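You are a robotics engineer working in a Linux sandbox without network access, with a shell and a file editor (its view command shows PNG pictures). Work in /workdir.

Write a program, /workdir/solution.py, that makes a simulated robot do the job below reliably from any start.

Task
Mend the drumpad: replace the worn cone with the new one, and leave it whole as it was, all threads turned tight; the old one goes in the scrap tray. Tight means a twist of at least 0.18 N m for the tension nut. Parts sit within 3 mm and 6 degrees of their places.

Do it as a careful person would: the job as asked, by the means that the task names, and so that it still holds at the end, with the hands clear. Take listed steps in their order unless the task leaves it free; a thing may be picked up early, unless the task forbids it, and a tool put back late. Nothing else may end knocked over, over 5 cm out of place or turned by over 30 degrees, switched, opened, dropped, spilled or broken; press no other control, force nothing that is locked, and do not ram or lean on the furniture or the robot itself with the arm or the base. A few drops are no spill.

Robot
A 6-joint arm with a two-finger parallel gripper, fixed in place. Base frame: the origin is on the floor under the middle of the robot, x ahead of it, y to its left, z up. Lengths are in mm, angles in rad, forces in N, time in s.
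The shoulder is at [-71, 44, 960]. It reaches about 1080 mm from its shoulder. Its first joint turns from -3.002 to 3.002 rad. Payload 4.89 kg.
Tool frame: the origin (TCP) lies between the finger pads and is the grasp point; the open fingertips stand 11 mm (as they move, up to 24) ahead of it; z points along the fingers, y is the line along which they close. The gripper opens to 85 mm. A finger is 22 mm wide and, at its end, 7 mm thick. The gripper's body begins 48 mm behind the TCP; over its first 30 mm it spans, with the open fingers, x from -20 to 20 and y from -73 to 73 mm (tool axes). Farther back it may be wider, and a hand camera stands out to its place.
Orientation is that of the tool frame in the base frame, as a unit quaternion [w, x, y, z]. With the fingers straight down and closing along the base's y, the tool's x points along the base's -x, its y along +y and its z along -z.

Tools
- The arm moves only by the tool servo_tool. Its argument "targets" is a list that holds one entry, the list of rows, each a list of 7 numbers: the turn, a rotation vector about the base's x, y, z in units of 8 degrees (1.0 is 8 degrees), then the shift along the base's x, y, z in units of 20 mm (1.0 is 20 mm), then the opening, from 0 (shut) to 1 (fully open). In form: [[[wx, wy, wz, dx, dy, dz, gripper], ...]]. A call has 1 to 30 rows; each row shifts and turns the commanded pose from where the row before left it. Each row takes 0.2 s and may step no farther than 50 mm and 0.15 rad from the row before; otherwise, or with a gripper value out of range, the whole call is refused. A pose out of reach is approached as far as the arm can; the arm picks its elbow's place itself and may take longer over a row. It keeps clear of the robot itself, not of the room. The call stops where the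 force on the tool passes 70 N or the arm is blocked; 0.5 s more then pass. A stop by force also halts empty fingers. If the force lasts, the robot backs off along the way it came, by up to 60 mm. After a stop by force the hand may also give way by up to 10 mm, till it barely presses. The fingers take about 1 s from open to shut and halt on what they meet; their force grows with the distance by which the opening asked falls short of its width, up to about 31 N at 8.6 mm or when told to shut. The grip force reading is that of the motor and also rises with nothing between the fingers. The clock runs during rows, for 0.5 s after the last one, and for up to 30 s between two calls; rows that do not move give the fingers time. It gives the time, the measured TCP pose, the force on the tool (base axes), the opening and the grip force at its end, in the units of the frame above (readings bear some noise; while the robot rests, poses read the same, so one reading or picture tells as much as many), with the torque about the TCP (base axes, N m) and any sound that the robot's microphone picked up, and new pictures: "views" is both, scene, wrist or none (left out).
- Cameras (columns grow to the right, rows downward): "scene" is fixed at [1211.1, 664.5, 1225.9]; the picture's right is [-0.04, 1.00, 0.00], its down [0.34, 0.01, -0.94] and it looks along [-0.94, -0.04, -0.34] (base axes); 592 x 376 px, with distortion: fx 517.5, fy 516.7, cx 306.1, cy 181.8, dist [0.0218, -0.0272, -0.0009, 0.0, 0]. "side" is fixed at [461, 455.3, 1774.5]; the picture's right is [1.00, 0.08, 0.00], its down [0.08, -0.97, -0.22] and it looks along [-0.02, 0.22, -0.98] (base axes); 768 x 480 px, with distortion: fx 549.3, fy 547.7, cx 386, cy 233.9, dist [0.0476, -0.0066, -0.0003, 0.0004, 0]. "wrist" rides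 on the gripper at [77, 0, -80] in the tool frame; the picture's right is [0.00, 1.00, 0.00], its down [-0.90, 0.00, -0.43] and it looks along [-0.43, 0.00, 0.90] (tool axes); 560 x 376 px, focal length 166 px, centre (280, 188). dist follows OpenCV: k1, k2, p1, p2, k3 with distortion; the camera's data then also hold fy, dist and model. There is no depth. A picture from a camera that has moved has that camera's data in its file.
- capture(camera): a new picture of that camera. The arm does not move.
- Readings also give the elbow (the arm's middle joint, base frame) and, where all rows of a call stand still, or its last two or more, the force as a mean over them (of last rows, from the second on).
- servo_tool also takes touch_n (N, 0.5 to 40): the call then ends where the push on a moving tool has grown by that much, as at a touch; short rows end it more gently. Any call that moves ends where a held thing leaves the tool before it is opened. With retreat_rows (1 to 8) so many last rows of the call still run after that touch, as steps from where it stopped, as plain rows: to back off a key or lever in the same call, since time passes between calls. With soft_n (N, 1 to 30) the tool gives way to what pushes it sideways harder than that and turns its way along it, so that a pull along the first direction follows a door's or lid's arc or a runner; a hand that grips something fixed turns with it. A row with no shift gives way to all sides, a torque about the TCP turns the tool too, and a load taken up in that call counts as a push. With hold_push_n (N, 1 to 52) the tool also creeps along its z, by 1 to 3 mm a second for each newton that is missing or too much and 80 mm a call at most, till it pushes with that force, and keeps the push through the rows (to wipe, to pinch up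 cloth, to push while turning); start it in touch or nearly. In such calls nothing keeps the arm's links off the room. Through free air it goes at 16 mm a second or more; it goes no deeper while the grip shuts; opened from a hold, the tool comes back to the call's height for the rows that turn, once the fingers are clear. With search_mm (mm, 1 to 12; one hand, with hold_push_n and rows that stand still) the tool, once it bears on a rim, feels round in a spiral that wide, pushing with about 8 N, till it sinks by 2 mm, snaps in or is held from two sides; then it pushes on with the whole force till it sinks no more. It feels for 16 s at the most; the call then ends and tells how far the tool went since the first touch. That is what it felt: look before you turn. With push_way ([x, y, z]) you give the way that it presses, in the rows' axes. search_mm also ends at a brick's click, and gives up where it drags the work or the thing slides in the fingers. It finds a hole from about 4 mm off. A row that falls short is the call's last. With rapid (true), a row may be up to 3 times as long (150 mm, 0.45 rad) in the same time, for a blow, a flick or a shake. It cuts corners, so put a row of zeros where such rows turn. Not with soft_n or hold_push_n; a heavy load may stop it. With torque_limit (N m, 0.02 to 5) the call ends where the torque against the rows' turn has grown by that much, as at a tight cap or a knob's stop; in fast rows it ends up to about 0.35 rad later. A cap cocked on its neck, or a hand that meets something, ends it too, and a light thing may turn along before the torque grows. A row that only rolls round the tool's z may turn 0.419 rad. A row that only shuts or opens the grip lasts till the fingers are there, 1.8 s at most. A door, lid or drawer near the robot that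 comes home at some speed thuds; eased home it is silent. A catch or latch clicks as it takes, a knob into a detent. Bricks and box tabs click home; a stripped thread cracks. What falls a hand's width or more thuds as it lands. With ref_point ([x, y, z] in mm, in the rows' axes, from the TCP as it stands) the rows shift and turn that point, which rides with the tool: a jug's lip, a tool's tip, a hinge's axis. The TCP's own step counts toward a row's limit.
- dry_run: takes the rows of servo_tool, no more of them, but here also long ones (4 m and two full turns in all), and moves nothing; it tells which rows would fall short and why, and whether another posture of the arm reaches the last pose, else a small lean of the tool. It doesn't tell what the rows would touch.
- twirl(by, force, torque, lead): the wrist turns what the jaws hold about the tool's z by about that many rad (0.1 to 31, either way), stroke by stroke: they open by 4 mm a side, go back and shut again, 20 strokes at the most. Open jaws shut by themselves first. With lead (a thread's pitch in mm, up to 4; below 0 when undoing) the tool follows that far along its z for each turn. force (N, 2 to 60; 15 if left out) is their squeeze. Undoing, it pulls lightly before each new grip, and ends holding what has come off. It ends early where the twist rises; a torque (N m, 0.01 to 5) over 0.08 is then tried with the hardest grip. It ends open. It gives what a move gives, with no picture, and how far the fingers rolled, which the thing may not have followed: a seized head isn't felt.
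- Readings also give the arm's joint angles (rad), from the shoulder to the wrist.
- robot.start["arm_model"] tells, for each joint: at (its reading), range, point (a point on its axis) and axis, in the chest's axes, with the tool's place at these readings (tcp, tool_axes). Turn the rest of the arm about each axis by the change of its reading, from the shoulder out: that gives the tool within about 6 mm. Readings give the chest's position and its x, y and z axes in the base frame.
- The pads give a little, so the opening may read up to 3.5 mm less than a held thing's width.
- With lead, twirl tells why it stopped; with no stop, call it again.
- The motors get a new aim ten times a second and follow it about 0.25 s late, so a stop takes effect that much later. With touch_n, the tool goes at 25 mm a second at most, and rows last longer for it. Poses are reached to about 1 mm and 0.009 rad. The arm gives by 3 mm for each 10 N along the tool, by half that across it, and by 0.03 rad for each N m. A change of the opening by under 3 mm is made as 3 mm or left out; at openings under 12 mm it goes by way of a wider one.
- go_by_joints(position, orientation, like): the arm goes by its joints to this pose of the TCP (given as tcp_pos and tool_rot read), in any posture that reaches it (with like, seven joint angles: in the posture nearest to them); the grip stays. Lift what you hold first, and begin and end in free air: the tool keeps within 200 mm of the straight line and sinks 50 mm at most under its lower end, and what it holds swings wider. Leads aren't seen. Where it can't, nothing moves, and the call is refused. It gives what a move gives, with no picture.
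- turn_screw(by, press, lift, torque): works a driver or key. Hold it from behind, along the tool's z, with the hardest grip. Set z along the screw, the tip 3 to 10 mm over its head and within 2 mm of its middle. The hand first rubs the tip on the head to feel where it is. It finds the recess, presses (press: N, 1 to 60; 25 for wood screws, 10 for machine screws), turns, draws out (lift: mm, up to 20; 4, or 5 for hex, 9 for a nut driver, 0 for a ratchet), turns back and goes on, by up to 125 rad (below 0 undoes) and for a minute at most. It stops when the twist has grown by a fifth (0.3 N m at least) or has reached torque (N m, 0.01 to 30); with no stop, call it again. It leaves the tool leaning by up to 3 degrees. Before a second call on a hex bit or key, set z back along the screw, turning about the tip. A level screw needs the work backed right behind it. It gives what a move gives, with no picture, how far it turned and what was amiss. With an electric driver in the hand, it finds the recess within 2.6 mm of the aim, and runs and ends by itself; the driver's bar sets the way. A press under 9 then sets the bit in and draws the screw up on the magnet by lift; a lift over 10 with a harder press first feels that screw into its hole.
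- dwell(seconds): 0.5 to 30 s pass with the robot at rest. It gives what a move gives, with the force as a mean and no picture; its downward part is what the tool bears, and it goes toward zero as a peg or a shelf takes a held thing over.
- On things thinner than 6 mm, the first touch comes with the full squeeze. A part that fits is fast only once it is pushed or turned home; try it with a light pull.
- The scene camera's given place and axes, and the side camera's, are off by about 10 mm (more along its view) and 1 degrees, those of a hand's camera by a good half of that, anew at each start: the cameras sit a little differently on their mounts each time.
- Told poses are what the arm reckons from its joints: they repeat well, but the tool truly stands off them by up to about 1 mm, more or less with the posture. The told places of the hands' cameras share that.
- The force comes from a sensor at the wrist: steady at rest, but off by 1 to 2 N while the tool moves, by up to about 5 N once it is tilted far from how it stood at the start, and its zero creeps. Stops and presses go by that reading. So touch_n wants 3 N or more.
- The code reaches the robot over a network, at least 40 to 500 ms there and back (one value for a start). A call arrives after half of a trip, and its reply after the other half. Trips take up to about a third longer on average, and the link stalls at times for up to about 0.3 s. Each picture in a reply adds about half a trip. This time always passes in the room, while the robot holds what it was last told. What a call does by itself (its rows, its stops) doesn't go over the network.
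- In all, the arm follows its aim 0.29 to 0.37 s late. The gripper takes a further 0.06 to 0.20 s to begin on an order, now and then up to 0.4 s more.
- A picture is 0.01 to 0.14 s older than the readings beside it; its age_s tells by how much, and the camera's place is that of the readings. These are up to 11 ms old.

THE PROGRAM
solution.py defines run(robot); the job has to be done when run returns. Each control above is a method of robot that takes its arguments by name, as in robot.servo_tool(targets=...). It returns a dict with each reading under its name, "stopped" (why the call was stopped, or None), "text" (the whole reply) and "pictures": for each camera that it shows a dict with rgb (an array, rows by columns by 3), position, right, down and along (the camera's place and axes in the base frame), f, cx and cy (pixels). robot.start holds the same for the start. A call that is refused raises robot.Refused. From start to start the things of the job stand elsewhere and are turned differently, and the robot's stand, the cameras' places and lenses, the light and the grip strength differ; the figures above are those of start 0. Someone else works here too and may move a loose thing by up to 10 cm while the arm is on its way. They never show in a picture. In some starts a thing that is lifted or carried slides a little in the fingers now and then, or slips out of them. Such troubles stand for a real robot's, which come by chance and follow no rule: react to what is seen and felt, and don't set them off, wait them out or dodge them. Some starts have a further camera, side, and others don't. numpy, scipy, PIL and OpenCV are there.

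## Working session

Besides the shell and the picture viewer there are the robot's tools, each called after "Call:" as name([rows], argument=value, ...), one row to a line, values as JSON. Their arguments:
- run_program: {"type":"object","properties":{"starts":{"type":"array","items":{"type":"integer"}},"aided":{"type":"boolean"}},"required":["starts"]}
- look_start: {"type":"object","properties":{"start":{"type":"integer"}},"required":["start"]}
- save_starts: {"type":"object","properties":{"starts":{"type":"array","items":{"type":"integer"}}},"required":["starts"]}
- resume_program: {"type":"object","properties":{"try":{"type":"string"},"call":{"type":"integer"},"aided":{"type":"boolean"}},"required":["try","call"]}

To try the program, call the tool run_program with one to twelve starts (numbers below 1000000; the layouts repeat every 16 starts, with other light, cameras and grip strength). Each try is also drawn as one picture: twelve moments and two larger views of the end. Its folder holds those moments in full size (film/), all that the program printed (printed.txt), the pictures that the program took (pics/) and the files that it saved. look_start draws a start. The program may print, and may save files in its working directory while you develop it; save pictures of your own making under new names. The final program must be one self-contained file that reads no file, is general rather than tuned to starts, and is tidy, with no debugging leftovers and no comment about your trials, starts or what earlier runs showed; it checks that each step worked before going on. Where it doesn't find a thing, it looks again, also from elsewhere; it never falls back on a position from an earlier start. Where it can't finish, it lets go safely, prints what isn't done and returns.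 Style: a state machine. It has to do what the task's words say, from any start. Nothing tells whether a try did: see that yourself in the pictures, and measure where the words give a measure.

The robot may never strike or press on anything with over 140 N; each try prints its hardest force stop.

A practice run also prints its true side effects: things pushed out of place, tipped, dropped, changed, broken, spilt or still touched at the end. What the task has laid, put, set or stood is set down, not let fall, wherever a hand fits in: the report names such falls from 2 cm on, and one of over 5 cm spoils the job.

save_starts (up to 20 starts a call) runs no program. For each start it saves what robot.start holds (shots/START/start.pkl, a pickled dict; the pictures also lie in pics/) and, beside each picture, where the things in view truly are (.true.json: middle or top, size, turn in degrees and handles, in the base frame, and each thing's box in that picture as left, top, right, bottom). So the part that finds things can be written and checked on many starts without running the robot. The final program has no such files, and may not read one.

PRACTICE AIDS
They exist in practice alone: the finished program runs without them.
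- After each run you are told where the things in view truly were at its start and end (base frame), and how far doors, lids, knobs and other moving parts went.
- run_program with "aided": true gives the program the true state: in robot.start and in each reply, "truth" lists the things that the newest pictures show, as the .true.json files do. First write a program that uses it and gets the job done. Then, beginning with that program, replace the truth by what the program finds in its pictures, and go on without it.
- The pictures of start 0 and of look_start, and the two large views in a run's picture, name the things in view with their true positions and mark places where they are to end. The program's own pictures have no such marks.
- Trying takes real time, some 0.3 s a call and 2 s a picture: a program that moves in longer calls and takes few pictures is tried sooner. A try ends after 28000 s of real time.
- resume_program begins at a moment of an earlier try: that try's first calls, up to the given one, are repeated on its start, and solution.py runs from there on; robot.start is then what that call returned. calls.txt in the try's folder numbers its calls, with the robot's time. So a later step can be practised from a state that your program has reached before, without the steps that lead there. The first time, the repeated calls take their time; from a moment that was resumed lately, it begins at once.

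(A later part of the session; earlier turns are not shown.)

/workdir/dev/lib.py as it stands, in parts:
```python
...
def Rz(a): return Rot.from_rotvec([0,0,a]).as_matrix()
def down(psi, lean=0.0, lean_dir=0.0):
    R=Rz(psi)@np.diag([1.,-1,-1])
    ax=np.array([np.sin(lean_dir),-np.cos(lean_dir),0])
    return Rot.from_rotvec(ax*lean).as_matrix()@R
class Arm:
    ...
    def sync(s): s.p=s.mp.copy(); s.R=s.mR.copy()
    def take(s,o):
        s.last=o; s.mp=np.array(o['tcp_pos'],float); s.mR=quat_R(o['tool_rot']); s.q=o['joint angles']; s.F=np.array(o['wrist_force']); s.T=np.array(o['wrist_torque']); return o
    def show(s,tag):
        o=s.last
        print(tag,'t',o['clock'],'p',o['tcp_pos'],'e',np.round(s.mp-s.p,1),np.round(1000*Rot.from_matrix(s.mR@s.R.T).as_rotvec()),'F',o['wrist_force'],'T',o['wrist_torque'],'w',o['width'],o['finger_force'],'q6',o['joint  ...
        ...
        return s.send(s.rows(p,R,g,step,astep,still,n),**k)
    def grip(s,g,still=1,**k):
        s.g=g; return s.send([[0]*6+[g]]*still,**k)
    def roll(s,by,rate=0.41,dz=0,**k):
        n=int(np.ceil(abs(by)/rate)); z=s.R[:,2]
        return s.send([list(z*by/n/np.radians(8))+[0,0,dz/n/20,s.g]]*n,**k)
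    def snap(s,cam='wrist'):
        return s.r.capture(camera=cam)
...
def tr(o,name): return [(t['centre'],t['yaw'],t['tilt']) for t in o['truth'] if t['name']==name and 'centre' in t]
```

View /workdir/v/a.png

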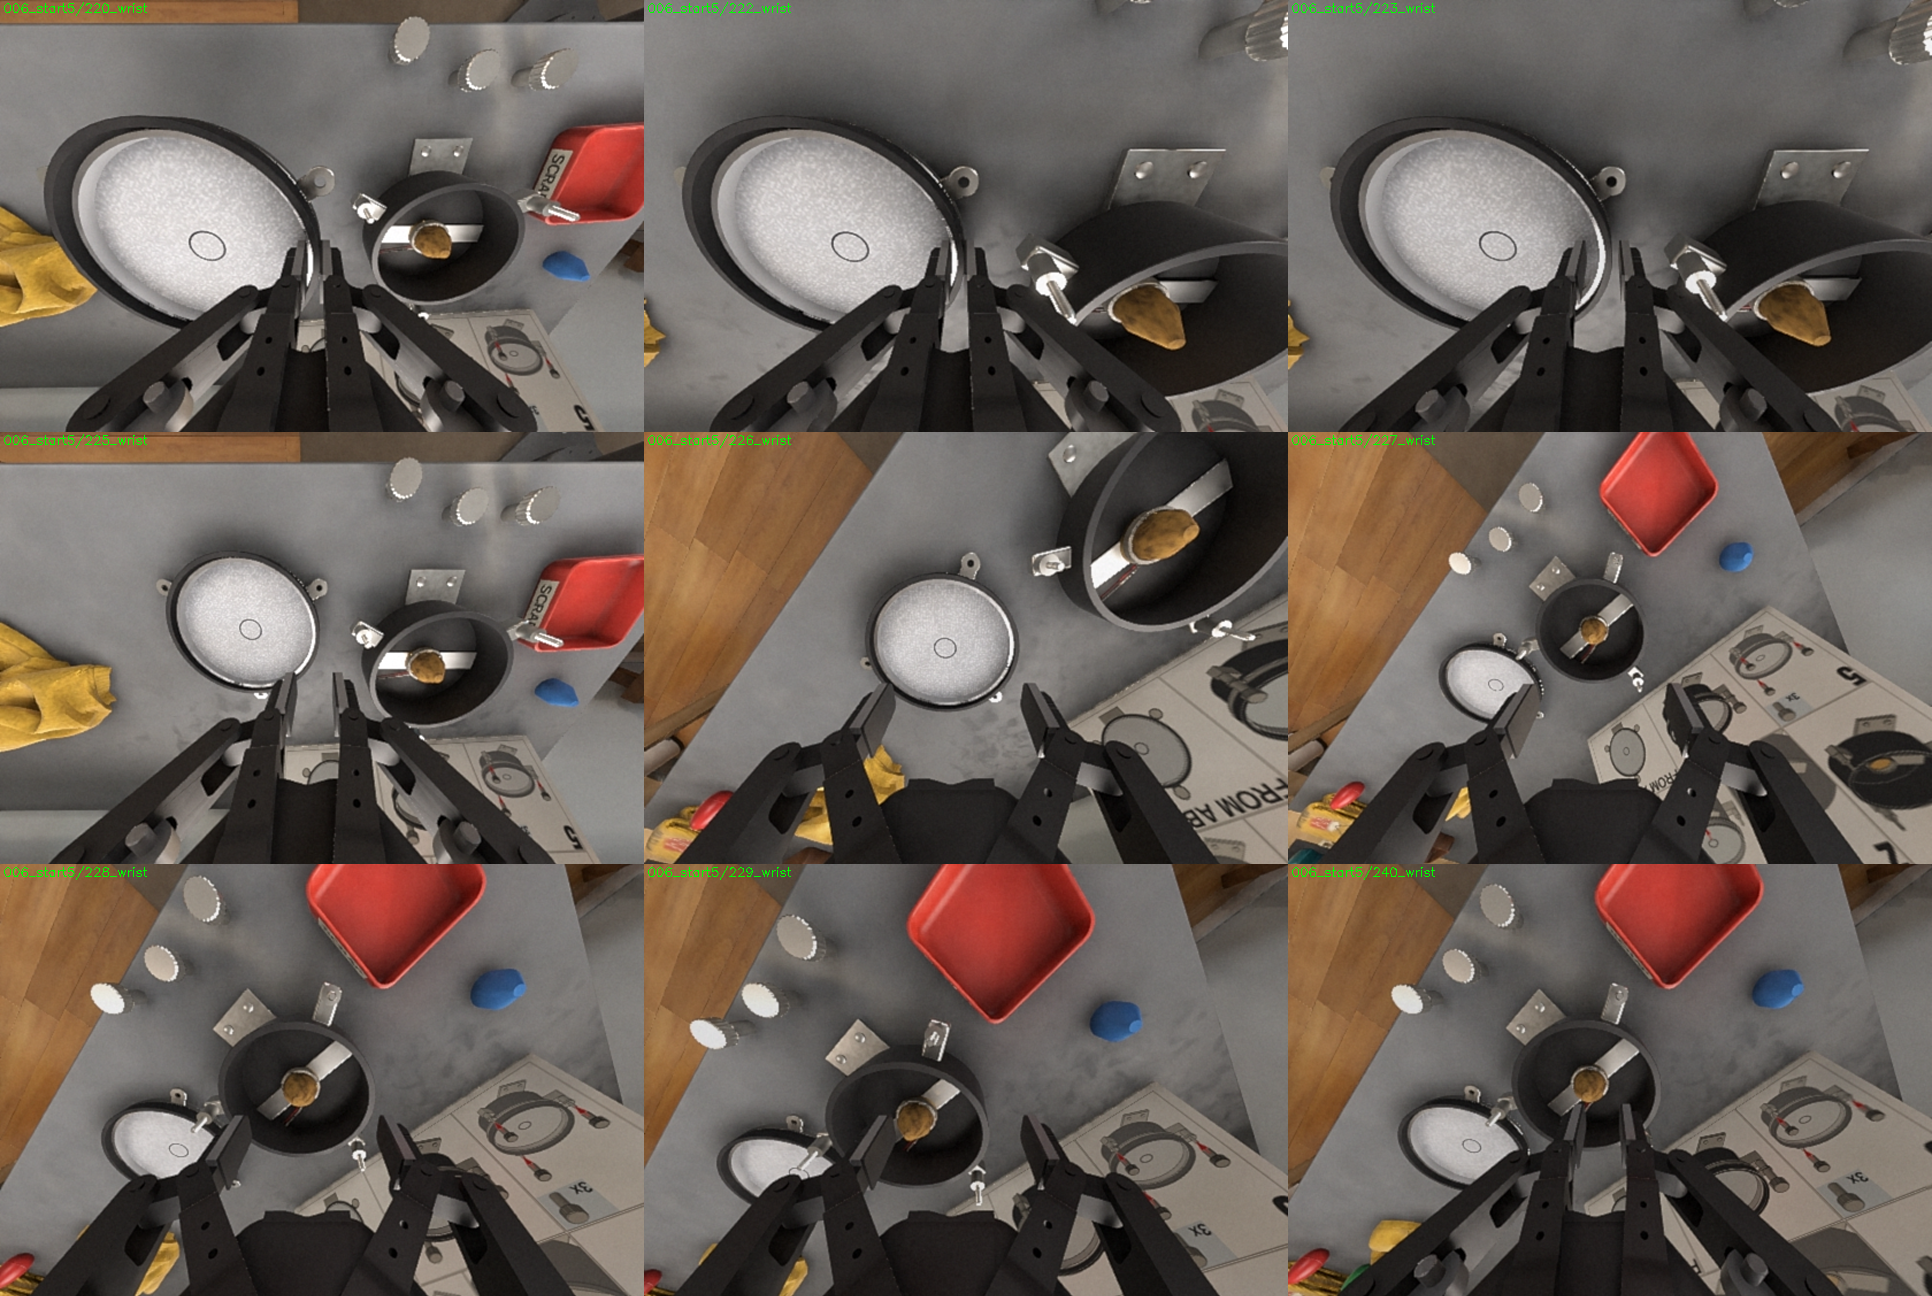

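```bash
cd /workdir; python3 - <<'E'
s=open('dev/lib.py').read()
s=s.replace("""        return o
    def move""","""        if np.linalg.norm(s.mp-s.p)>8: print('RESYNC',s.mp-s.p,o['text'][-300:]); s.sync()
        return o
    def move""")
open('dev/lib.py','w').write(s)
E
cat > dev/e6.py <<'E'
def run(robot):
    a=Arm(robot)
    c=np.array([294.0,717.0]); yaw=np.radians(45)
    D=Rz(yaw)
    W=lambda x,y,z: np.array([c[0],c[1],0])+D@np.array([x,y,z])
    P=lambda r,d,z: W(r*np.cos(np.radians(d)),r*np.sin(np.radians(d)),z)
    R=down(yaw+np.pi)
    a.move(W(40,0,880),R,g=0.6,views='wrist'); a.show('v')
    a.move(W(0,0,830),R,views='wrist'); a.show('v')
    a.move(W(0,0,790),R,step=5,touch_n=4,views='wrist'); a.show('v')
    for w in (40,36,32,28):
        a.grip(w/85,still=2); a.show('w%d'%w)
    a.move(a.p+[0,0,10],step=1,views='wrist'); a.show('up'); print(tr(a.last,'worn cone'))
    a.move(a.p+[0,0,70],step=10,views='wrist'); a.show('up'); print(tr(a.last,'worn cone'))
    a.move(W(50,0,870),views='wrist'); a.show('v')
    a.move([224,548,870],R); a.move([224,548,790],R)
    a.move([224,548,765],step=1,touch_n=3); a.show('tray')
    a.grip(0.55); a.move([224,548,870],views='wrist'); print(tr(a.last,'worn cone'))
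    a.move([105,609,870],g=0.6,views='wrist'); a.move([105,609,769],step=15,views='wrist'); a.show('new')
    for w in (40,36,32,28):
        a.grip(w/85,still=2); a.show('w%d'%w)
    a.move([105,609,870],views='wrist'); print(tr(a.last,'new cone'))
    a.move(W(0,0,870),views='wrist'); print(tr(a.last,'new cone'))
    a.move(W(0,0,805)); 
    a.move(W(0,0,780),step=1,touch_n=3,views='wrist'); a.show('seat'); print(tr(a.last,'new cone'))
    a.grip(0.55); a.move(W(0,0,870),views='wrist'); print(tr(a.last,'new cone'))
    a.move(W(50,0,850),views='wrist'); a.show('v')
    # stack back
    R=down(yaw+np.radians(270))
    a.move(W(135,-39.5,880),R,g=18/85,views='wrist')
    a.move(W(135,-39.5,800),R); a.move(W(135,-39.5,775),step=2,touch_n=4); a.show('at stack')
    a.grip(0); a.show('pinch')
    a.move(W(135,-39.5,867),step=10,views='wrist'); print(tr(a.last,'drum hoop'),tr(a.last,'mesh head'))
    a.move(W(-81,0,867),step=20,views='wrist'); print(tr(a.last,'drum hoop'),tr(a.last,'mesh head'))
    a.move(W(-81,0,852),step=5,views='wrist')
    a.move(W(-81,0,822),step=1.01,touch_n=4,views='wrist'); a.show('stack down'); print(tr(a.last,'drum hoop'),tr(a.last,'mesh head'))
    a.grip(20/85); a.show('open')
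    a.move(W(-81,0,880),views='wrist'); print(tr(a.last,'drum hoop'),tr(a.last,'mesh head'))
    # a nut back
    R=down(yaw+np.pi)
    a.move([366,562,880],R,g=0.5,views='wrist'); a.move([366,562,784],step=15,views='wrist'); a.grip(0); a.show('nut')
    a.move([366,562,890],views='wrist'); print(tr(a.last,'tension nut'))
    a.move(W(-86.6,-50,890)); a.roll(-2.9-a.q[-1]); a.move(W(-86.6,-50,868),views='wrist'); print(tr(a.last,'tension nut'))
    a.move(W(-86.6,-50,843),step=1,touch_n=4,views='wrist'); a.show('on stud'); print(tr(a.last,'tension nut'))
    for k in range(9):
        a.move(a.p+[0,0,-1.0]); a.show('push')
        a.roll(2.9-a.q[-1],torque_limit=0.12,views='wrist'); a.show('turned'); print(tr(a.last,'tension nut'))
        if a.last['stopped']: break
        a.grip(0.45); a.show('open')
        a.roll(-2.9-a.q[-1]); a.show('back')
        a.grip(0); a.show('shut')
    print(a.last['text'])
    for k in range(8):
        if abs(a.T[2])>0.35: break
        a.roll(0.04); a.show('creep')
E
cat dev/lib.py dev/e6.py > solution.py; sed -n 176,190p runs/006_start5/calls.txt; head -5 runs/006_start5/calls.txt
```

```text
176 367.3 s servo_tool
177 369.7 s servo_tool
178 372.8 s servo_tool
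179 375.2 s servo_tool
180 379.0 s servo_tool
181 380.4 s servo_tool
182 381.8 s servo_tool
183 383.2 s servo_tool
184 385.2 s servo_tool
185 387.7 s servo_tool
186 389.1 s servo_tool
187 390.3 s servo_tool
188 392.7 s servo_tool
189 394.5 s servo_tool
190 395.7 s servo_tool
1 2.1 s servo_tool
2 3.7 s servo_tool
3 4.6 s servo_tool
4 5.5 s servo_tool
5 6.5 s servo_tool
```

Call:
resume_program(try="006_start5", call=183, aided=true)

```text
start 5: the program ran to its end; ended at 584 s after 99 calls; force stops 0; side effects: none; picture: runs/007_start5/film.png
truly, at the start (base frame, mm): new cone middle [105.0, 609.0, 758.0], turned 37.0 degrees; mesh head middle [294.0, 717.0, 800.0], turned 45.0 degrees; drum hoop middle [286.0, 725.0, 806.0], turned 45.0 degrees; tension nut middle [223.0, 788.0, 817.0], turned 45.0 degrees; tension nut middle [268.0, 620.0, 817.0], turned 45.0 degrees; tension nut middle [391.0, 743.0, 817.0], turned 45.0 degrees; scrap tray top [224.0, 548.0, 744.0], turned 139.0 degrees; scrap tray middle [224.0, 548.0, 755.0], turned 139.0 degrees; leaflet middle [96.0, 892.0, 873.0], turned 49.0 degrees
truly, at the end (base frame, mm): new cone middle [293.0, 717.0, 779.0], turned 36.0 degrees; mesh head middle [477.0, 844.0, 748.0], turned 45.0 degrees; drum hoop middle [285.0, 725.0, 806.0], turned 45.0 degrees; tension nut middle [462.0, 634.0, 757.0], turned 24.0 degrees; tension nut middle [235.0, 647.0, 751.0], turned -90.0 degrees; tension nut middle [407.0, 605.0, 757.0], turned 33.0 degrees; worn cone middle [224.0, 548.0, 762.0], turned 45.0 degrees; scrap tray top [224.0, 548.0, 744.0], turned 139.0 degrees; scrap tray middle [224.0, 548.0, 755.0], turned 139.0 degrees; leaflet middle [96.0, 892.0, 873.0],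 turned 49.0 degrees
2.1 0. ] [0. 4. 8.] F [-0.4, -0.6, -0.2] T [0.07, -0.08, 0.0] w 38.0 0.1 q6 -2.908  
shut t 564.6 p [268.3, 622.5, 856.1] e [0.2 2.1 0. ] [0. 4. 8.] F [-0.5, -0.4, 0.0] T [0.05, -0.07, 0.01] w 0.0 25.9 q6 -2.906  
push t 565.6 p [268.6, 622.7, 855.0] e [ 0.5  2.3 -0.1] [0. 4. 8.] F [-0.5, -0.2, -0.3] T [0.03, -0.07, 0.01] w 0.0 25.4 q6 -2.906  
turned t 569.3 p [268.5, 622.7, 855.3] e [0.4 2.3 0.2] [ 3. -0.  0.] F [-0.9, 0.0, -0.1] T [-0.01, -0.13, 0.01] w 0.0 25.4 q6 2.908  
[([462.0, 634.0, 757.0], 24.0, 0), ([235.0, 647.0, 751.0], -90.0, 76), ([407.0, 605.0, 757.0], 33.0, 0)]
open t 571.0 p [268.5, 622.7, 855.3] e [0.4 2.3 0.2] [ 3. -0.  5.] F [-0.9, -0.1, 0.0] T [0.0, -0.13, 0.0] w 38.0 0.1 q6 2.906  
back t 574.7 p [268.2, 622.9, 855.1] e [0.1 2.5 0. ] [1. 3. 8.] F [-1.2, -0.5, -0.3] T [0.06, -0.17, -0.01] w 38.0 0.1 q6 -2.902  
shut t 576.2 p [268.2, 623.0, 855.2] e [0.1 2.6 0.1] [3. 3. 6.] F [-1.1, -0.4, -0.1] T [0.06, -0.17, 0.01] w 0.0 25.7 q6 -2.902  
clock: 576.2
tcp_pos: [268.2, 623.0, 855.2]
tool_rot: [-0.002, 0.92, 0.391, -0.001]
wrist_force: [-1.1, -0.4, -0.1]
mean force: [-1.06, -0.24, -0.11]
wrist_torque: [0.06, -0.17, 0.01]
width: 0.0
finger_force: 25.7
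joint angles: [1.042, 0.55, 0.0, 1.634, 2.183, 1.567, -2.902]
elbow: [165.9, 195.0, 1323.0]
joints allow a turn about the tool's z of: [5.934, 0.0]
chest position: [0.0, -0.1, 960.1]
chest axes: [[1.0, 0.0, 0.0], [0.0, 1.0, 0.0], [0.0, 0.0, 1.0]]
creep t 577.2 p [268.2, 623.0, 855.3] e [0.1 2.6 0.2] [3. 3. 5.] F [-0.9, -0.3, 0.0] T [0.04, -0.14, 0.02] w 0.0 26.4 q6 -2.862  
creep t 578.1 p [268.2, 623.0, 855.3] e [0.1 2.6 0.2] [3. 3. 6.] F [-1.1, -0.7, 0.0] T [0.08, -0.16, 0.01] w 0.0 25.7 q6 -2.824  
creep t 579.1 p [268.2, 623.1, 855.3] e [0.1 2.7 0.2] [ 3.  3. 10.] F [-1.1, -0.4, -0.4] T [0.05, -0.16, 0.01] w 0.0 26.2 q6 -2.787  
creep t 580.0 p [268.1, 623.1, 855.4] e [-0.   2.7  0.3] [3. 3. 5.] F [-1.2, -0.5, -0.2] T [0.06, -0.18, 0.0] w 0.0 25.6 q6 -2.742  
creep t 580.9 p [268.1, 623.1, 855.4] e [-0.   2.7  0.3] [4. 1. 7.] F [-0.8, -0.1, -0.3] T [0.01, -0.11, 0.02] w 0.0 25.7 q6 -2.704  
creep t 581.9 p [267.6, 622.9, 855.4] e [-0.5  2.5  0.3] [3. 3. 6.] F [-0.8, -0.2, -0.6] T [0.01, -0.12, 0.01] w 0.0 25.8 q6 -2.663  
creep t 582.8 p [267.6, 622.9, 855.4] e [-0.5  2.5  0.3] [3. 3. 6.] F [-0.8, -0.3, -0.6] T [0.03, -0.13, 0.01] w 0.0 25.6 q6 -2.623  
creep t 583.8 p [267.6, 622.9, 855.4] e [-0.5  2.5  0.3] [4. 1. 9.] F [-0.2, -0.3, -0.5] T [0.03, -0.04, 0.01] w 0.0 25.6 q6 -2.587
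```

```bash
cd /workdir; cat runs/007_start5/printed.txt | cut -c1-220
```

```text
v t 386.4 p [322.0, 745.9, 880.6] e [-0.3  0.6  0.6] [4. 6. 3.] F [-0.8, 0.0, -0.2] T [0.01, -0.11, 0.01] w 51.6 0.1 q6 0.272  
v t 387.8 p [293.8, 717.0, 830.4] e [-0.2 -0.   0.4] [4. 6. 5.] F [-0.4, 0.7, 0.5] T [-0.1, -0.07, 0.01] w 51.6 0.0 q6 0.284  
v t 390.2 p [294.2, 717.3, 790.7] e [0.2 0.3 0.7] [4. 6. 5.] F [-1.0, 0.4, 0.3] T [-0.06, -0.14, 0.02] w 51.6 0.2 q6 0.284  
w40 t 391.8 p [294.1, 717.3, 790.6] e [0.1 0.3 0.6] [4. 6. 5.] F [-1.1, 0.4, 0.1] T [-0.06, -0.16, 0.02] w 40.9 0.1 q6 0.284  
w36 t 393.1 p [294.3, 717.1, 791.1] e [0.3 0.1 1.1] [2. 5. 5.] F [0.5, -0.6, 1.8] T [-0.08, -0.1, 0.01] w 36.8 0.3 q6 0.284  
w32 t 394.5 p [294.6, 716.5, 791.3] e [ 0.6 -0.5  1.3] [-1.  2.  5.] F [0.5, -1.8, 3.7] T [-0.05, -0.17, 0.0] w 33.1 3.2 q6 0.284  
w28 t 396.7 p [293.8, 717.2, 791.8] e [-0.2  0.2  1.8] [-0.  0.  5.] F [-0.8, 0.0, 2.9] T [0.01, -0.14, 0.0] w 29.6 6.1 q6 0.286  
up t 399.4 p [293.6, 716.9, 800.0] e [-0.4 -0.1  0. ] [-0.  0.  5.] F [-0.6, 0.3, -0.1] T [-0.03, -0.1, 0.01] w 29.6 6.0 q6 0.286  
[([294.0, 717.0, 788.0], 45.0, 0)]
up t 401.6 p [293.7, 717.0, 870.3] e [-0.3 -0.   0.3] [-0.  0.  5.] F [0.0, -0.1, -0.2] T [0.02, 0.01, 0.0] w 29.6 6.4 q6 0.288  
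[([294.0, 717.0, 858.0], 45.0, 0)]
v t 402.8 p [329.3, 752.2, 869.7] e [-0.1 -0.2 -0.3] [-1.  2.  5.] F [-0.8, -0.1, -0.5] T [0.01, -0.13, 0.01] w 29.6 6.1 q6 0.269  
tray t 410.9 p [224.0, 548.3, 774.2] e [-0.   0.3  0. ] [-0.  0.  5.] F [-0.4, -0.1, 0.5] T [-0.02, -0.04, 0.03] w 29.6 5.9 q6 0.255 stopped in row 19: the force on the tool changed by as much as was ask 
[([224.0, 548.0, 762.0], 45.0, 0)]
new t 417.8 p [105.1, 610.0, 769.2] e [0.1 1.  0.2] [-0.  0.  5.] F [-0.9, -0.5, 0.1] T [0.08, -0.14, 0.01] w 51.3 0.1 q6 0.487  
w40 t 419.2 p [105.0, 609.8, 768.8] e [ 0.   0.8 -0.2] [-0.  0.  5.] F [-1.1, -0.3, 0.3] T [0.02, -0.17, 0.0] w 40.0 0.0 q6 0.487  
w36 t 420.4 p [105.0, 609.8, 768.8] e [ 0.   0.8 -0.2] [-0.  0.  5.] F [-0.9, -0.2, 0.2] T [0.02, -0.16, 0.01] w 36.0 0.0 q6 0.487  
w32 t 421.9 p [105.0, 609.8, 769.0] e [ 0.   0.8 -0. ] [-0.  0.  5.] F [-1.1, -0.3, 0.7] T [0.0, -0.16, 0.01] w 32.5 2.7 q6 0.487  
w28 t 424.0 p [105.1, 609.8, 769.4] e [0.1 0.8 0.4] [-0.  0.  5.] F [-1.1, -0.1, 0.1] T [0.0, -0.17, 0.01] w 32.8 9.1 q6 0.487 stopped in row 2: the held thing left the tool; the commanded pose is  
[([104.0, 609.0, 858.0], 37.0, 0)]
[([294.0, 717.0, 859.0], 37.0, 0)]
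seat t 433.2 p [293.8, 717.7, 791.8] e [-0.2  0.7  0. ] [-0.  0.  5.] F [-0.4, -0.3, 0.4] T [0.04, -0.07, 0.01] w 29.6 6.9 q6 0.288 stopped in row 16: the force on the tool changed by as much as was ask 
[([293.0, 717.0, 780.0], 37.0, 0)]
[([293.0, 717.0, 779.0], 36.0, 0)]
v t 437.2 p [329.0, 753.0, 849.9] e [-0.4  0.6 -0.1] [-1.  2.  5.] F [-0.9, 0.4, -0.1] T [-0.07, -0.14, 0.0] w 47.3 0.0 q6 0.269  
at stack t 445.0 p [417.2, 785.9, 779.5] e [-0.2  1.4  0. ] [-3.  3.  1.] F [-0.4, 1.1, 0.3] T [-0.11, -0.15, 0.03] w 18.0 0.0 q6 -1.37 stopped in row 13: the force on the tool changed by as much as was ask 
pinch t 446.6 p [417.4, 786.1, 780.8] e [0.  1.6 1.3] [-1.  3. -0.] F [-1.3, -0.4, 2.8] T [0.0, -0.16, -0.08] w 5.5 30.3 q6 -1.367  
[([468.0, 853.0, 840.0], 46.0, 1)] [([477.0, 844.0, 748.0], 45.0, 0)]
[([287.0, 729.0, 839.0], 46.0, 1)] [([477.0, 844.0, 748.0], 45.0, 0)]
stack down t 454.9 p [236.3, 661.3, 852.2] e [-0.4  1.6  0. ] [ 6. -2.  1.] F [-0.3, 0.2, 0.3] T [-0.01, -0.03, 0.01] w 5.5 30.2 q6 -1.244 stopped in row 4: the force on the tool changed by as much as was aske 
[([288.0, 729.0, 826.0], 46.0, 0)] [([477.0, 844.0, 748.0], 45.0, 0)]
open t 456.4 p [236.3, 661.3, 852.3] e [-0.4  1.6  0.1] [ 6. -2.  1.] F [-0.5, 0.1, 0.2] T [-0.02, -0.09, 0.02] w 20.0 0.0 q6 -1.244  
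[([288.0, 729.0, 826.0], 46.0, 0)] [([477.0, 844.0, 748.0], 45.0, 0)]
nut t 464.3 p [366.1, 563.9, 784.1] e [0.1 1.9 0.1] [5. 4. 0.] F [-0.6, 0.0, 0.3] T [0.0, -0.09, 0.02] w 25.2 31.8 q6 0.075  
[([462.0, 634.0, 757.0], 24.0, 0), ([365.0, 562.0, 863.0], 31.0, 1), ([407.0, 605.0, 757.0], 33.0, 0)]
[([462.0, 634.0, 757.0], 24.0, 0), ([269.0, 624.0, 841.0], -148.0, 1), ([407.0, 605.0, 757.0], 33.0, 0)]
on stud t 472.9 p [267.5, 622.5, 864.1] e [-0.6  2.1  0. ] [2. 1. 2.] F [-0.9, -0.1, 0.1] T [0.02, -0.16, 0.02] w 25.2 31.7 q6 -2.901 stopped in row 7: the force on the tool changed by as much as was aske 
[([462.0, 634.0, 757.0], 24.0, 0), ([269.0, 624.0, 838.0], -148.0, 1), ([407.0, 605.0, 757.0], 33.0, 0)]
push t 473.9 p [267.5, 622.5, 864.1] e [-0.6  2.1  1. ] [2. 1. 2.] F [-1.0, -0.5, 2.6] T [0.0, -0.15, 0.01] w 25.2 31.5 q6 -2.901  
turned t 477.7 p [267.9, 622.7, 864.1] e [-0.2  2.3  1. ] [ 4.  1. -0.] F [-0.7, 0.2, 3.2] T [0.01, -0.08, 0.01] w 25.2 31.7 q6 2.901  
[([462.0, 634.0, 757.0], 24.0, 0), ([269.0, 625.0, 838.0], -121.0, 1), ([407.0, 605.0, 757.0], 33.0, 0)]
open t 478.9 p [267.8, 622.5, 862.6] e [-0.3  2.1 -0.5] [2. 1. 4.] F [-1.2, -0.2, 0.2] T [0.01, -0.19, 0.01] w 38.0 0.0 q6 2.897  
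back t 482.6 p [267.4, 622.4, 862.7] e [-0.7  2.  -0.4] [-2. -1.  6.] F [-1.0, -0.1, 0.2] T [0.0, -0.15, 0.01] w 38.0 0.0 q6 -2.899  
shut t 484.0 p [267.4, 622.4, 862.8] e [-0.7  2.  -0.3] [-2. -1.  4.] F [-1.2, 0.0, 0.6] T [-0.04, -0.14, 0.0] w 25.2 31.7 q6 -2.899  
push t 484.9 p [267.4, 622.4, 862.8] e [-0.7  2.   0.7] [-2. -1.  4.] F [-1.3, -0.1, 2.7] T [-0.06, -0.16, 0.01] w 25.2 31.9 q6 -2.899  
turned t 488.7 p [267.9, 622.8, 862.7] e [-0.2  2.4  0.6] [-1.  2. -1.] F [-0.4, 0.0, 3.2] T [0.07, -0.2, 0.0] w 25.2 31.8 q6 2.906  
[([462.0, 634.0, 757.0], 24.0, 0), ([269.0, 625.0, 838.0], -93.0, 1), ([407.0, 605.0, 757.0], 33.0, 0)]
open t 490.1 p [267.9, 622.8, 861.7] e [-0.2  2.4 -0.4] [-1.  2.  6.] F [-0.7, 0.3, 0.0] T [-0.05, -0.12, 0.01] w 38.0 0.0 q6 2.897  
back t 493.8 p [267.6, 622.8, 861.8] e [-0.5  2.4 -0.3] [ 1. -2.  4.] F [-1.2, 0.0, 0.4] T [-0.01, -0.18, 0.01] w 38.0 0.0 q6 -2.897  
shut t 495.4 p [267.5, 622.8, 861.9] e [-0.6  2.4 -0.2] [ 1. -2.  2.] F [-1.2, -0.1, 0.7] T [0.0, -0.17, 0.01] w 25.2 31.6 q6 -2.896  
push t 496.3 p [267.5, 622.8, 861.9] e [-0.6  2.4  0.8] [ 1. -2.  2.] F [-1.5, -0.1, 3.0] T [-0.04, -0.2, 0.0] w 25.2 31.7 q6 -2.896  
turned t 500.1 p [267.8, 622.8, 861.8] e [-0.3  2.4  0.7] [ 2.  1. -2.] F [-0.4, 1.3, 2.7] T [0.04, -0.13, 0.0] w 25.2 31.6 q6 2.902  
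[([462.0, 634.0, 757.0], 24.0, 0), ([268.0, 625.0, 838.0], -64.0, 1), ([407.0, 605.0, 757.0], 33.0, 0)]
open t 501.3 p [267.9, 622.5, 861.0] e [-0.2  2.1 -0.1] [2. 1. 5.] F [-1.0, 0.2, -0.3] T [-0.05, -0.14, 0.0] w 38.0 0.1 q6 2.897  
back t 505.0 p [267.7, 622.4, 861.0] e [-0.4  2.  -0.1] [-3. -3.  7.] F [-0.9, -0.1, 0.2] T [0.0, -0.14, 0.01] w 38.0 0.0 q6 -2.899  
shut t 506.6 p [267.7, 622.4, 861.1] e [-0.4  2.   0. ] [-3. -3.  5.] F [-0.6, 0.0, 0.4] T [-0.01, -0.12, 0.01] w 25.2 31.7 q6 -2.897  
push t 507.5 p [267.7, 622.4, 861.1] e [-0.4  2.   1. ] [-3. -3.  5.] F [-0.8, -0.4, 2.6] T [0.0, -0.11, 0.01] w 25.2 31.6 q6 -2.897  
turned t 511.3 p [268.0, 622.6, 861.7] e [-0.1  2.2  1.6] [ 4. -2. -2.] F [-0.9, 0.9, 3.2] T [0.04, -0.16, 0.01] w 25.2 32.1 q6 2.902  
[([462.0, 634.0, 757.0], 24.0, 0), ([269.0, 624.0, 838.0], -35.0, 1), ([407.0, 605.0, 757.0], 33.0, 0)]
open t 512.7 p [268.1, 622.5, 859.7] e [-0.   2.1 -0.4] [ 4. -2. -2.] F [-1.2, -0.1, 0.0] T [0.0, -0.17, 0.01] w 38.0 0.0 q6 2.904  
back t 516.4 p [267.7, 622.4, 859.7] e [-0.4  2.  -0.4] [-3.  3.  7.] F [-1.0, -0.6, -0.3] T [0.07, -0.14, 0.01] w 38.0 0.0 q6 -2.908  
shut t 518.0 p [267.7, 622.4, 859.7] e [-0.4  2.  -0.4] [-3.  3.  5.] F [-0.7, -0.6, -0.4] T [0.07, -0.09, 0.01] w 0.0 24.0 q6 -2.908  
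push t 518.9 p [267.6, 622.3, 858.9] e [-0.5  1.9 -0.2] [-3.  3.  5.] F [-1.0, -0.2, -0.5] T [0.03, -0.14, 0.01] w 0.0 23.6 q6 -2.908  
turned t 522.6 p [268.2, 622.1, 858.9] e [ 0.1  1.7 -0.2] [-1.  2.  3.] F [-0.8, 0.2, -0.4] T [-0.04, -0.12, 0.01] w 0.0 24.6 q6 2.902  
[([462.0, 634.0, 757.0], 24.0, 0), ([235.0, 647.0, 751.0], -90.0, 76), ([407.0, 605.0, 757.0], 33.0, 0)]
open t 524.4 p [268.2, 622.2, 858.9] e [ 0.1  1.8 -0.2] [-3.  0.  6.] F [-0.8, 0.3, -0.4] T [-0.04, -0.12, 0.01] w 38.0 0.1 q6 2.901  
back t 528.3 p [267.9, 622.1, 859.1] e [-0.2  1.7  0. ] [-1.  2.  8.] F [-1.1, -0.4, 0.1] T [0.06, -0.14, 0.02] w 38.0 0.1 q6 -2.902  
shut t 529.8 p [267.9, 622.1, 859.1] e [-0.2  1.7  0. ] [-1.  2.  8.] F [-0.8, -0.3, 0.1] T [0.04, -0.12, 0.01] w 0.0 25.9 q6 -2.902  
push t 530.8 p [268.0, 622.3, 858.1] e [-0.1  1.9  0. ] [-1.  2.  8.] F [-1.2, -0.5, 0.2] T [0.06, -0.18, 0.01] w 0.0 25.4 q6 -2.902  
turned t 534.5 p [267.9, 622.2, 858.2] e [-0.2  1.8  0.1] [-3.  0.  3.] F [-1.0, -0.1, 0.1] T [0.01, -0.15, 0.0] w 0.0 25.4 q6 2.906  
[([462.0, 634.0, 757.0], 24.0, 0), ([235.0, 647.0, 751.0], -90.0, 76), ([407.0, 605.0, 757.0], 33.0, 0)]
open t 536.1 p [267.8, 622.2, 858.2] e [-0.3  1.8  0.1] [-3.  0.  4.] F [-1.2, -0.2, 0.1] T [0.04, -0.17, 0.0] w 38.0 0.0 q6 2.904  
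back t 539.9 p [268.2, 622.4, 857.9] e [ 0.1  2.  -0.2] [-0.  0.  6.] F [-0.9, -0.6, 0.0] T [0.08, -0.13, 0.01] w 38.0 0.1 q6 -2.902  
shut t 541.4 p [268.2, 622.4, 857.9] e [ 0.1  2.  -0.2] [-0.  0.  6.] F [-0.9, -0.7, -0.1] T [0.09, -0.14, 0.01] w 0.0 25.8 q6 -2.901  
push t 542.4 p [268.2, 622.7, 857.0] e [ 0.1  2.3 -0.1] [-0.  0.  6.] F [-0.4, -0.7, -0.4] T [0.09, -0.07, 0.01] w 0.0 25.3 q6 -2.901  
turned t 546.1 p [268.1, 622.6, 857.1] e [-0.   2.2  0. ] [-3.  0.  3.] F [-0.3, -0.2, 0.0] T [0.02, -0.05, 0.02] w 0.0 25.8 q6 2.901  
[([462.0, 634.0, 757.0], 24.0, 0), ([235.0, 647.0, 751.0], -90.0, 76), ([407.0, 605.0, 757.0], 33.0, 0)]
open t 547.7 p [268.1, 622.6, 857.1] e [-0.   2.2  0. ] [-3.  0.  4.] F [-0.6, -0.1, 0.1] T [0.01, -0.08, 0.01] w 38.0 0.0 q6 2.899  
back t 551.4 p [268.0, 623.0, 857.0] e [-0.1  2.6 -0.1] [-3.  1.  3.] F [-1.1, 0.1, 0.2] T [-0.02, -0.16, 0.02] w 38.0 0.0 q6 -2.897  
shut t 553.0 p [268.0, 623.0, 857.0] e [-0.1  2.6 -0.1] [-3.  1.  5.] F [-0.9, -0.1, 0.2] T [0.01, -0.14, 0.01] w 0.0 25.7 q6 -2.899  
push t 553.9 p [267.7, 622.9, 856.0] e [-0.4  2.5 -0.1] [-3.  1.  5.] F [-1.0, -0.2, 0.1] T [0.02, -0.15, 0.01] w 0.0 25.6 q6 -2.899  
turned t 557.8 p [267.7, 622.4, 856.4] e [-0.4  2.   0.3] [-1.  2.  7.] F [-1.1, -0.5, -0.2] T [0.08, -0.16, 0.01] w 0.0 25.5 q6 2.899  
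[([462.0, 634.0, 757.0], 24.0, 0), ([235.0, 647.0, 751.0], -90.0, 76), ([407.0, 605.0, 757.0], 33.0, 0)]
open t 559.4 p [267.6, 622.5, 856.4] e [-0.5  2.1  0.3] [-1.  2.  4.] F [-1.3, -0.7, -0.1] T [0.09, -0.18, 0.0] w 38.0 0.0 q6 2.901  
back t 563.1 p [268.3, 622.5, 856.1] e [0.2 2.1 0. ] [0. 4. 8.] F [-0.4, -0.6, -0.2] T [0.07, -0.08, 0.0] w 38.0 0.1 q6 -2.908  
shut t 564.6 p [268.3, 622.5, 856.1] e [0.2 2.1 0. ] [0. 4. 8.] F [-0.5, -0.4, 0.0] T [0.05, -0.07, 0.01] w 0.0 25.9 q6 -2.906  
push t 565.6 p [268.6, 622.7, 855.0] e [ 0.5  2.3 -0.1] [0. 4. 8.] F [-0.5, -0.2, -0.3] T [0.03, -0.07, 0.01] w 0.0 25.4 q6 -2.906  
turned t 569.3 p [268.5, 622.7, 855.3] e [0.4 2.3 0.2] [ 3. -0.  0.] F [-0.9, 0.0, -0.1] T [-0.01, -0.13, 0.01] w 0.0 25.4 q6 2.908  
[([462.0, 634.0, 757.0], 24.0, 0), ([235.0, 647.0, 751.0], -90.0, 76), ([407.0, 605.0, 757.0], 33.0, 0)]
open t 571.0 p [268.5, 622.7, 855.3] e [0.4 2.3 0.2] [ 3. -0.  5.] F [-0.9, -0.1, 0.0] T [0.0, -0.13, 0.0] w 38.0 0.1 q6 2.906  
back t 574.7 p [268.2, 622.9, 855.1] e [0.1 2.5 0. ] [1. 3. 8.] F [-1.2, -0.5, -0.3] T [0.06, -0.17, -0.01] w 38.0 0.1 q6 -2.902  
shut t 576.2 p [268.2, 623.0, 855.2] e [0.1 2.6 0.1] [3. 3. 6.] F [-1.1, -0.4, -0.1] T [0.06, -0.17, 0.01] w 0.0 25.7 q6 -2.902  
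clock: 576.2
tcp_pos: [268.2, 623.0, 855.2]
tool_rot: [-0.002, 0.92, 0.391, -0.001]
wrist_force: [-1.1, -0.4, -0.1]
mean force: [-1.06, -0.24, -0.11]
wrist_torque: [0.06, -0.17, 0.01]
width: 0.0
finger_force: 25.7
joint angles: [1.042, 0.55, 0.0, 1.634, 2.183, 1.567, -2.902]
elbow: [165.9, 195.0, 1323.0]
joints allow a turn about the tool's z of: [5.934, 0.0]
chest position: [0.0, -0.1, 960.1]
chest axes: [[1.0, 0.0, 0.0], [0.0, 1.0, 0.0], [0.0, 0.0, 1.0]]
creep t 577.2 p [268.2, 623.0, 855.3] e [0.1 2.6 0.2] [3. 3. 5.] F [-0.9, -0.3, 0.0] T [0.04, -0.14, 0.02] w 0.0 26.4 q6 -2.862  
creep t 578.1 p [268.2, 623.0, 855.3] e [0.1 2.6 0.2] [3. 3. 6.] F [-1.1, -0.7, 0.0] T [0.08, -0.16, 0.01] w 0.0 25.7 q6 -2.824  
creep t 579.1 p [268.2, 623.1, 855.3] e [0.1 2.7 0.2] [ 3.  3. 10.] F [-1.1, -0.4, -0.4] T [0.05, -0.16, 0.01] w 0.0 26.2 q6 -2.787  
creep t 580.0 p [268.1, 623.1, 855.4] e [-0.   2.7  0.3] [3. 3. 5.] F [-1.2, -0.5, -0.2] T [0.06, -0.18, 0.0] w 0.0 25.6 q6 -2.742  
creep t 580.9 p [268.1, 623.1, 855.4] e [-0.   2.7  0.3] [4. 1. 7.] F [-0.8, -0.1, -0.3] T [0.01, -0.11, 0.02] w 0.0 25.7 q6 -2.704  
creep t 581.9 p [267.6, 622.9, 855.4] e [-0.5  2.5  0.3] [3. 3. 6.] F [-0.8, -0.2, -0.6] T [0.01, -0.12, 0.01] w 0.0 25.8 q6 -2.663  
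creep t 582.8 p [267.6, 622.9, 855.4] e [-0.5  2.5  0.3] [3. 3. 6.] F [-0.8, -0.3, -0.6] T [0.03, -0.13, 0.01] w 0.0 25.6 q6 -2.623  
creep t 583.8 p [267.6, 622.9, 855.4] e [-0.5  2.5  0.3] [4. 1. 9.] F [-0.2, -0.3, -0.5] T [0.03, -0.04, 0.01] w 0.0 25.6 q6 -2.587  
```

```bash
cd /workdir; python3 - <<'E'
s=open('dev/lib.py').read()
s=s.replace("""    def grip(s,g""","""    def go(s,p,R=None,tol=0.5,tries=4,**k):
        p=np.array(p,float); R=s.R.copy() if R is None else R
        v=k.pop('views',None)
        s.move(p,R,**k)
        for i in range(tries):
            e=s.mp-p; w=Rot.from_matrix(s.mR@R.T).as_rotvec()
            if np.linalg.norm(e[:2])<tol and abs(e[2])<2*tol and np.linalg.norm(w)<0.007: break
            s.p=s.p+0.8*e; s.R=Rot.from_rotvec(0.7*w).as_matrix()@s.R
            s.move(p,R)
        if v: return s.grip(s.g,views=v)
        return s.last
    def grip(s,g""")
open('dev/lib.py','w').write(s)
E
grep -n "" runs/004_start5/calls.txt | sed -n 68,80p
cat > dev/e7.py <<'E'
def run(robot):
    a=Arm(robot); a.g=0
    S=np.array([268.1,620.4,0]); Z=np.array([0,0,1.])
    R=down(np.arctan2(a.mR[1,0],a.mR[0,0]))
    a.show('start')
    for d in [(0,0),(1,0),(0,1.5),(-2,0),(0,-2.5),(3,0)]:
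        d=np.array([*d,0.])
        a.go(S+d+Z*866,R); a.show('over %s'%d)
        a.move(S+d+Z*846,step=1,touch_n=4); a.show('   down'); print('     ',tr(a.snap(),'tension nut')[1])
        a.move(S+d+Z*868,step=5)
    d=np.array([2.5,2.5,0])
    a.go(S+d+Z*864,R); a.show('over %s'%d)
    o=a.grip(0,still=5,hold_push_n=8,search_mm=5); a.show('search'); print(o['text'].split('chest axes')[1]); print('     ',tr(a.snap(),'tension nut')[1]); a.sync()
    a.move(a.p+Z*16,step=5)
    a.go(S+Z*866,R); a.move(S+Z*846,step=1,touch_n=4); a.show('   down')
    for k in range(10):
        a.move(a.p+[0,0,-1.0]); a.show('push')
        a.roll(2.9-a.q[-1],torque_limit=0.1,views='wrist'); a.show('turned'); print(tr(a.last,'tension nut')[1])
        if a.last['stopped']: break
        a.grip(0.45); a.show('open')
        a.roll(-2.9-a.q[-1]); a.show('back')
        a.grip(0); a.show('shut')
    print(a.last['text'])
    for k in range(25):
        if abs(a.T[2])>0.9: break
        a.roll(0.04); a.show('creep')
        if 'sound' in a.last['text']: print(a.last['text'])
    print(tr(a.snap(),'tension nut')[1])
    a.grip(0.45); a.show('open'); print(tr(a.snap(),'tension nut')[1])
    a.grip(0); a.show('shut')
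    for k in range(6):
        a.roll(0.02); a.show('creep')
    for k in range(15):
        a.roll(-0.03); a.show('undo')
E
cat dev/lib.py dev/e7.py > solution.py
```

```text
68:68 114.1 s servo_tool
69:69 116.4 s servo_tool
70:70 117.9 s servo_tool
71:71 119.3 s servo_tool
72:72 126.0 s servo_tool
73:73 127.0 s servo_tool
74:74 129.3 s servo_tool
75:75 131.1 s servo_tool
76:76 133.3 s servo_tool
77:77 135.4 s servo_tool
78:78 136.6 s servo_tool
79:79 138.0 s servo_tool
80:80 141.7 s servo_tool
```

Call:
resume_program(try="004_start5", call=68, aided=true)

```text
start 5: the program ran to its end; ended at 296 s after 126 calls; force stops 0; side effects: pad nut2 is still touched; picture: runs/008_start5/film.png
truly, at the start (base frame, mm): new cone middle [105.0, 609.0, 758.0], turned 37.0 degrees; mesh head middle [294.0, 717.0, 800.0], turned 45.0 degrees; drum hoop middle [286.0, 725.0, 806.0], turned 45.0 degrees; tension nut middle [223.0, 788.0, 817.0], turned 45.0 degrees; tension nut middle [268.0, 620.0, 817.0], turned 45.0 degrees; tension nut middle [391.0, 743.0, 817.0], turned 45.0 degrees; scrap tray top [224.0, 548.0, 744.0], turned 139.0 degrees; scrap tray middle [224.0, 548.0, 755.0], turned 139.0 degrees; leaflet middle [96.0, 892.0, 873.0], turned 49.0 degrees
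truly, at the end (base frame, mm): new cone middle [105.0, 609.0, 758.0], turned 37.0 degrees; mesh head middle [294.0, 717.0, 800.0], turned 45.0 degrees; drum hoop middle [286.0, 725.0, 806.0], turned 45.0 degrees; tension nut middle [223.0, 788.0, 817.0], turned 45.0 degrees; tension nut middle [268.0, 620.0, 817.0], turned -158.0 degrees; tension nut middle [391.0, 743.0, 817.0], turned 45.0 degrees; scrap tray top [224.0, 548.0, 744.0], turned 139.0 degrees; scrap tray middle [224.0, 548.0, 755.0], turned 139.0 degrees; leaflet middle [96.0, 892.0, 873.0], turned 49.0 degrees
-0.4] T [-0.03, -0.05, 0.42] w 25.2 31.5 q6 1.213  
creep t 278.8 p [267.8, 620.5, 843.8] e [-0.3  0.1  0.5] [-1.  6. 16.] F [-0.7, 0.6, -0.3] T [-0.11, -0.13, 0.46] w 25.2 31.6 q6 1.232  
creep t 279.8 p [267.7, 620.5, 843.8] e [-0.4  0.1  0.5] [-1.  6. 18.] F [-1.0, 0.0, -0.3] T [0.08, -0.21, 0.39] w 25.2 31.6 q6 1.25  
creep t 280.7 p [267.6, 620.5, 843.8] e [-0.5  0.1  0.5] [ 1.  6. 14.] F [-1.3, -0.1, 0.9] T [-0.1, -0.14, 0.47] w 25.2 31.6 q6 1.276  
undo t 281.7 p [267.7, 620.5, 843.7] e [-0.4  0.1  0.4] [-1.  6. -6.] F [-0.3, 0.9, -0.3] T [-0.12, -0.09, -0.13] w 25.2 31.6 q6 1.267  
undo t 282.6 p [267.7, 620.5, 843.7] e [-0.4  0.1  0.4] [-1.  6. -5.] F [-0.4, 0.9, -0.4] T [-0.05, -0.09, -0.19] w 25.2 31.9 q6 1.236  
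undo t 283.5 p [267.7, 620.5, 843.7] e [-0.4  0.1  0.4] [-2.  6. -7.] F [-0.6, 0.3, -0.3] T [0.04, -0.13, -0.22] w 25.2 31.5 q6 1.206  
undo t 284.5 p [267.7, 620.5, 843.7] e [-0.4  0.1  0.4] [-2.  6. -9.] F [-0.6, 1.3, 0.1] T [-0.26, -0.09, -0.27] w 25.2 31.7 q6 1.178  
undo t 285.4 p [267.7, 620.5, 843.7] e [-0.4  0.1  0.4] [ -2.   6. -11.] F [-1.1, -0.5, 0.1] T [0.12, -0.14, -0.33] w 25.2 31.6 q6 1.15  
undo t 286.4 p [267.7, 620.5, 843.7] e [-0.4  0.1  0.4] [ -2.   6. -11.] F [-0.5, 0.9, -0.3] T [-0.13, -0.09, -0.42] w 25.2 31.6 q6 1.122  
undo t 288.2 p [267.7, 620.5, 843.7] e [-0.4  0.1  0.4] [-2.  6. -7.] F [-1.0, -0.9, 0.0] T [0.19, -0.07, -0.21] w 25.2 32.0 q6 1.087  
undo t 289.1 p [267.7, 620.5, 843.8] e [-0.4  0.1  0.5] [-2.  4. -9.] F [-0.5, 0.8, -0.5] T [0.12, -0.09, -0.29] w 25.2 31.8 q6 1.061  
undo t 290.0 p [267.7, 620.5, 843.8] e [-0.4  0.1  0.5] [-2.  6. -5.] F [-0.5, 0.7, -0.1] T [-0.3, -0.09, -0.33] w 25.2 31.7 q6 1.025  
undo t 291.0 p [267.7, 620.4, 843.8] e [-0.4  0.   0.5] [-2.  4. -5.] F [0.0, 1.6, 0.2] T [-0.16, -0.15, -0.21] w 25.5 31.9 q6 0.995  
undo t 291.9 p [267.7, 620.4, 843.8] e [-0.4  0.   0.5] [-2.  6. -5.] F [-0.9, 0.2, 0.0] T [0.2, -0.05, -0.19] w 25.5 31.6 q6 0.967  
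undo t 292.9 p [267.7, 620.4, 843.8] e [-0.4  0.   0.5] [-2.  6. -5.] F [-0.6, 0.2, 0.0] T [0.24, 0.01, -0.19] w 25.5 31.3 q6 0.935  
undo t 293.8 p [267.7, 620.4, 843.9] e [-0.4  0.   0.6] [-2.  4. -5.] F [-0.6, 1.8, 0.2] T [0.02, -0.22, -0.12] w 25.5 31.8 q6 0.906  
undo t 294.7 p [267.7, 620.4, 843.9] e [-0.4  0.   0.6] [-3.  8. -3.] F [-0.8, 0.8, 0.2] T [0.18, -0.1, -0.12] w 25.5 31.4 q6 0.874  
undo t 295.7 p [267.7, 620.4, 843.9] e [-0.4  0.   0.6] [-3.  6. -3.] F [-0.3, 1.7, -0.4] T [-0.07, -0.2, -0.08] w 25.5 32.2 q6 0.841
```

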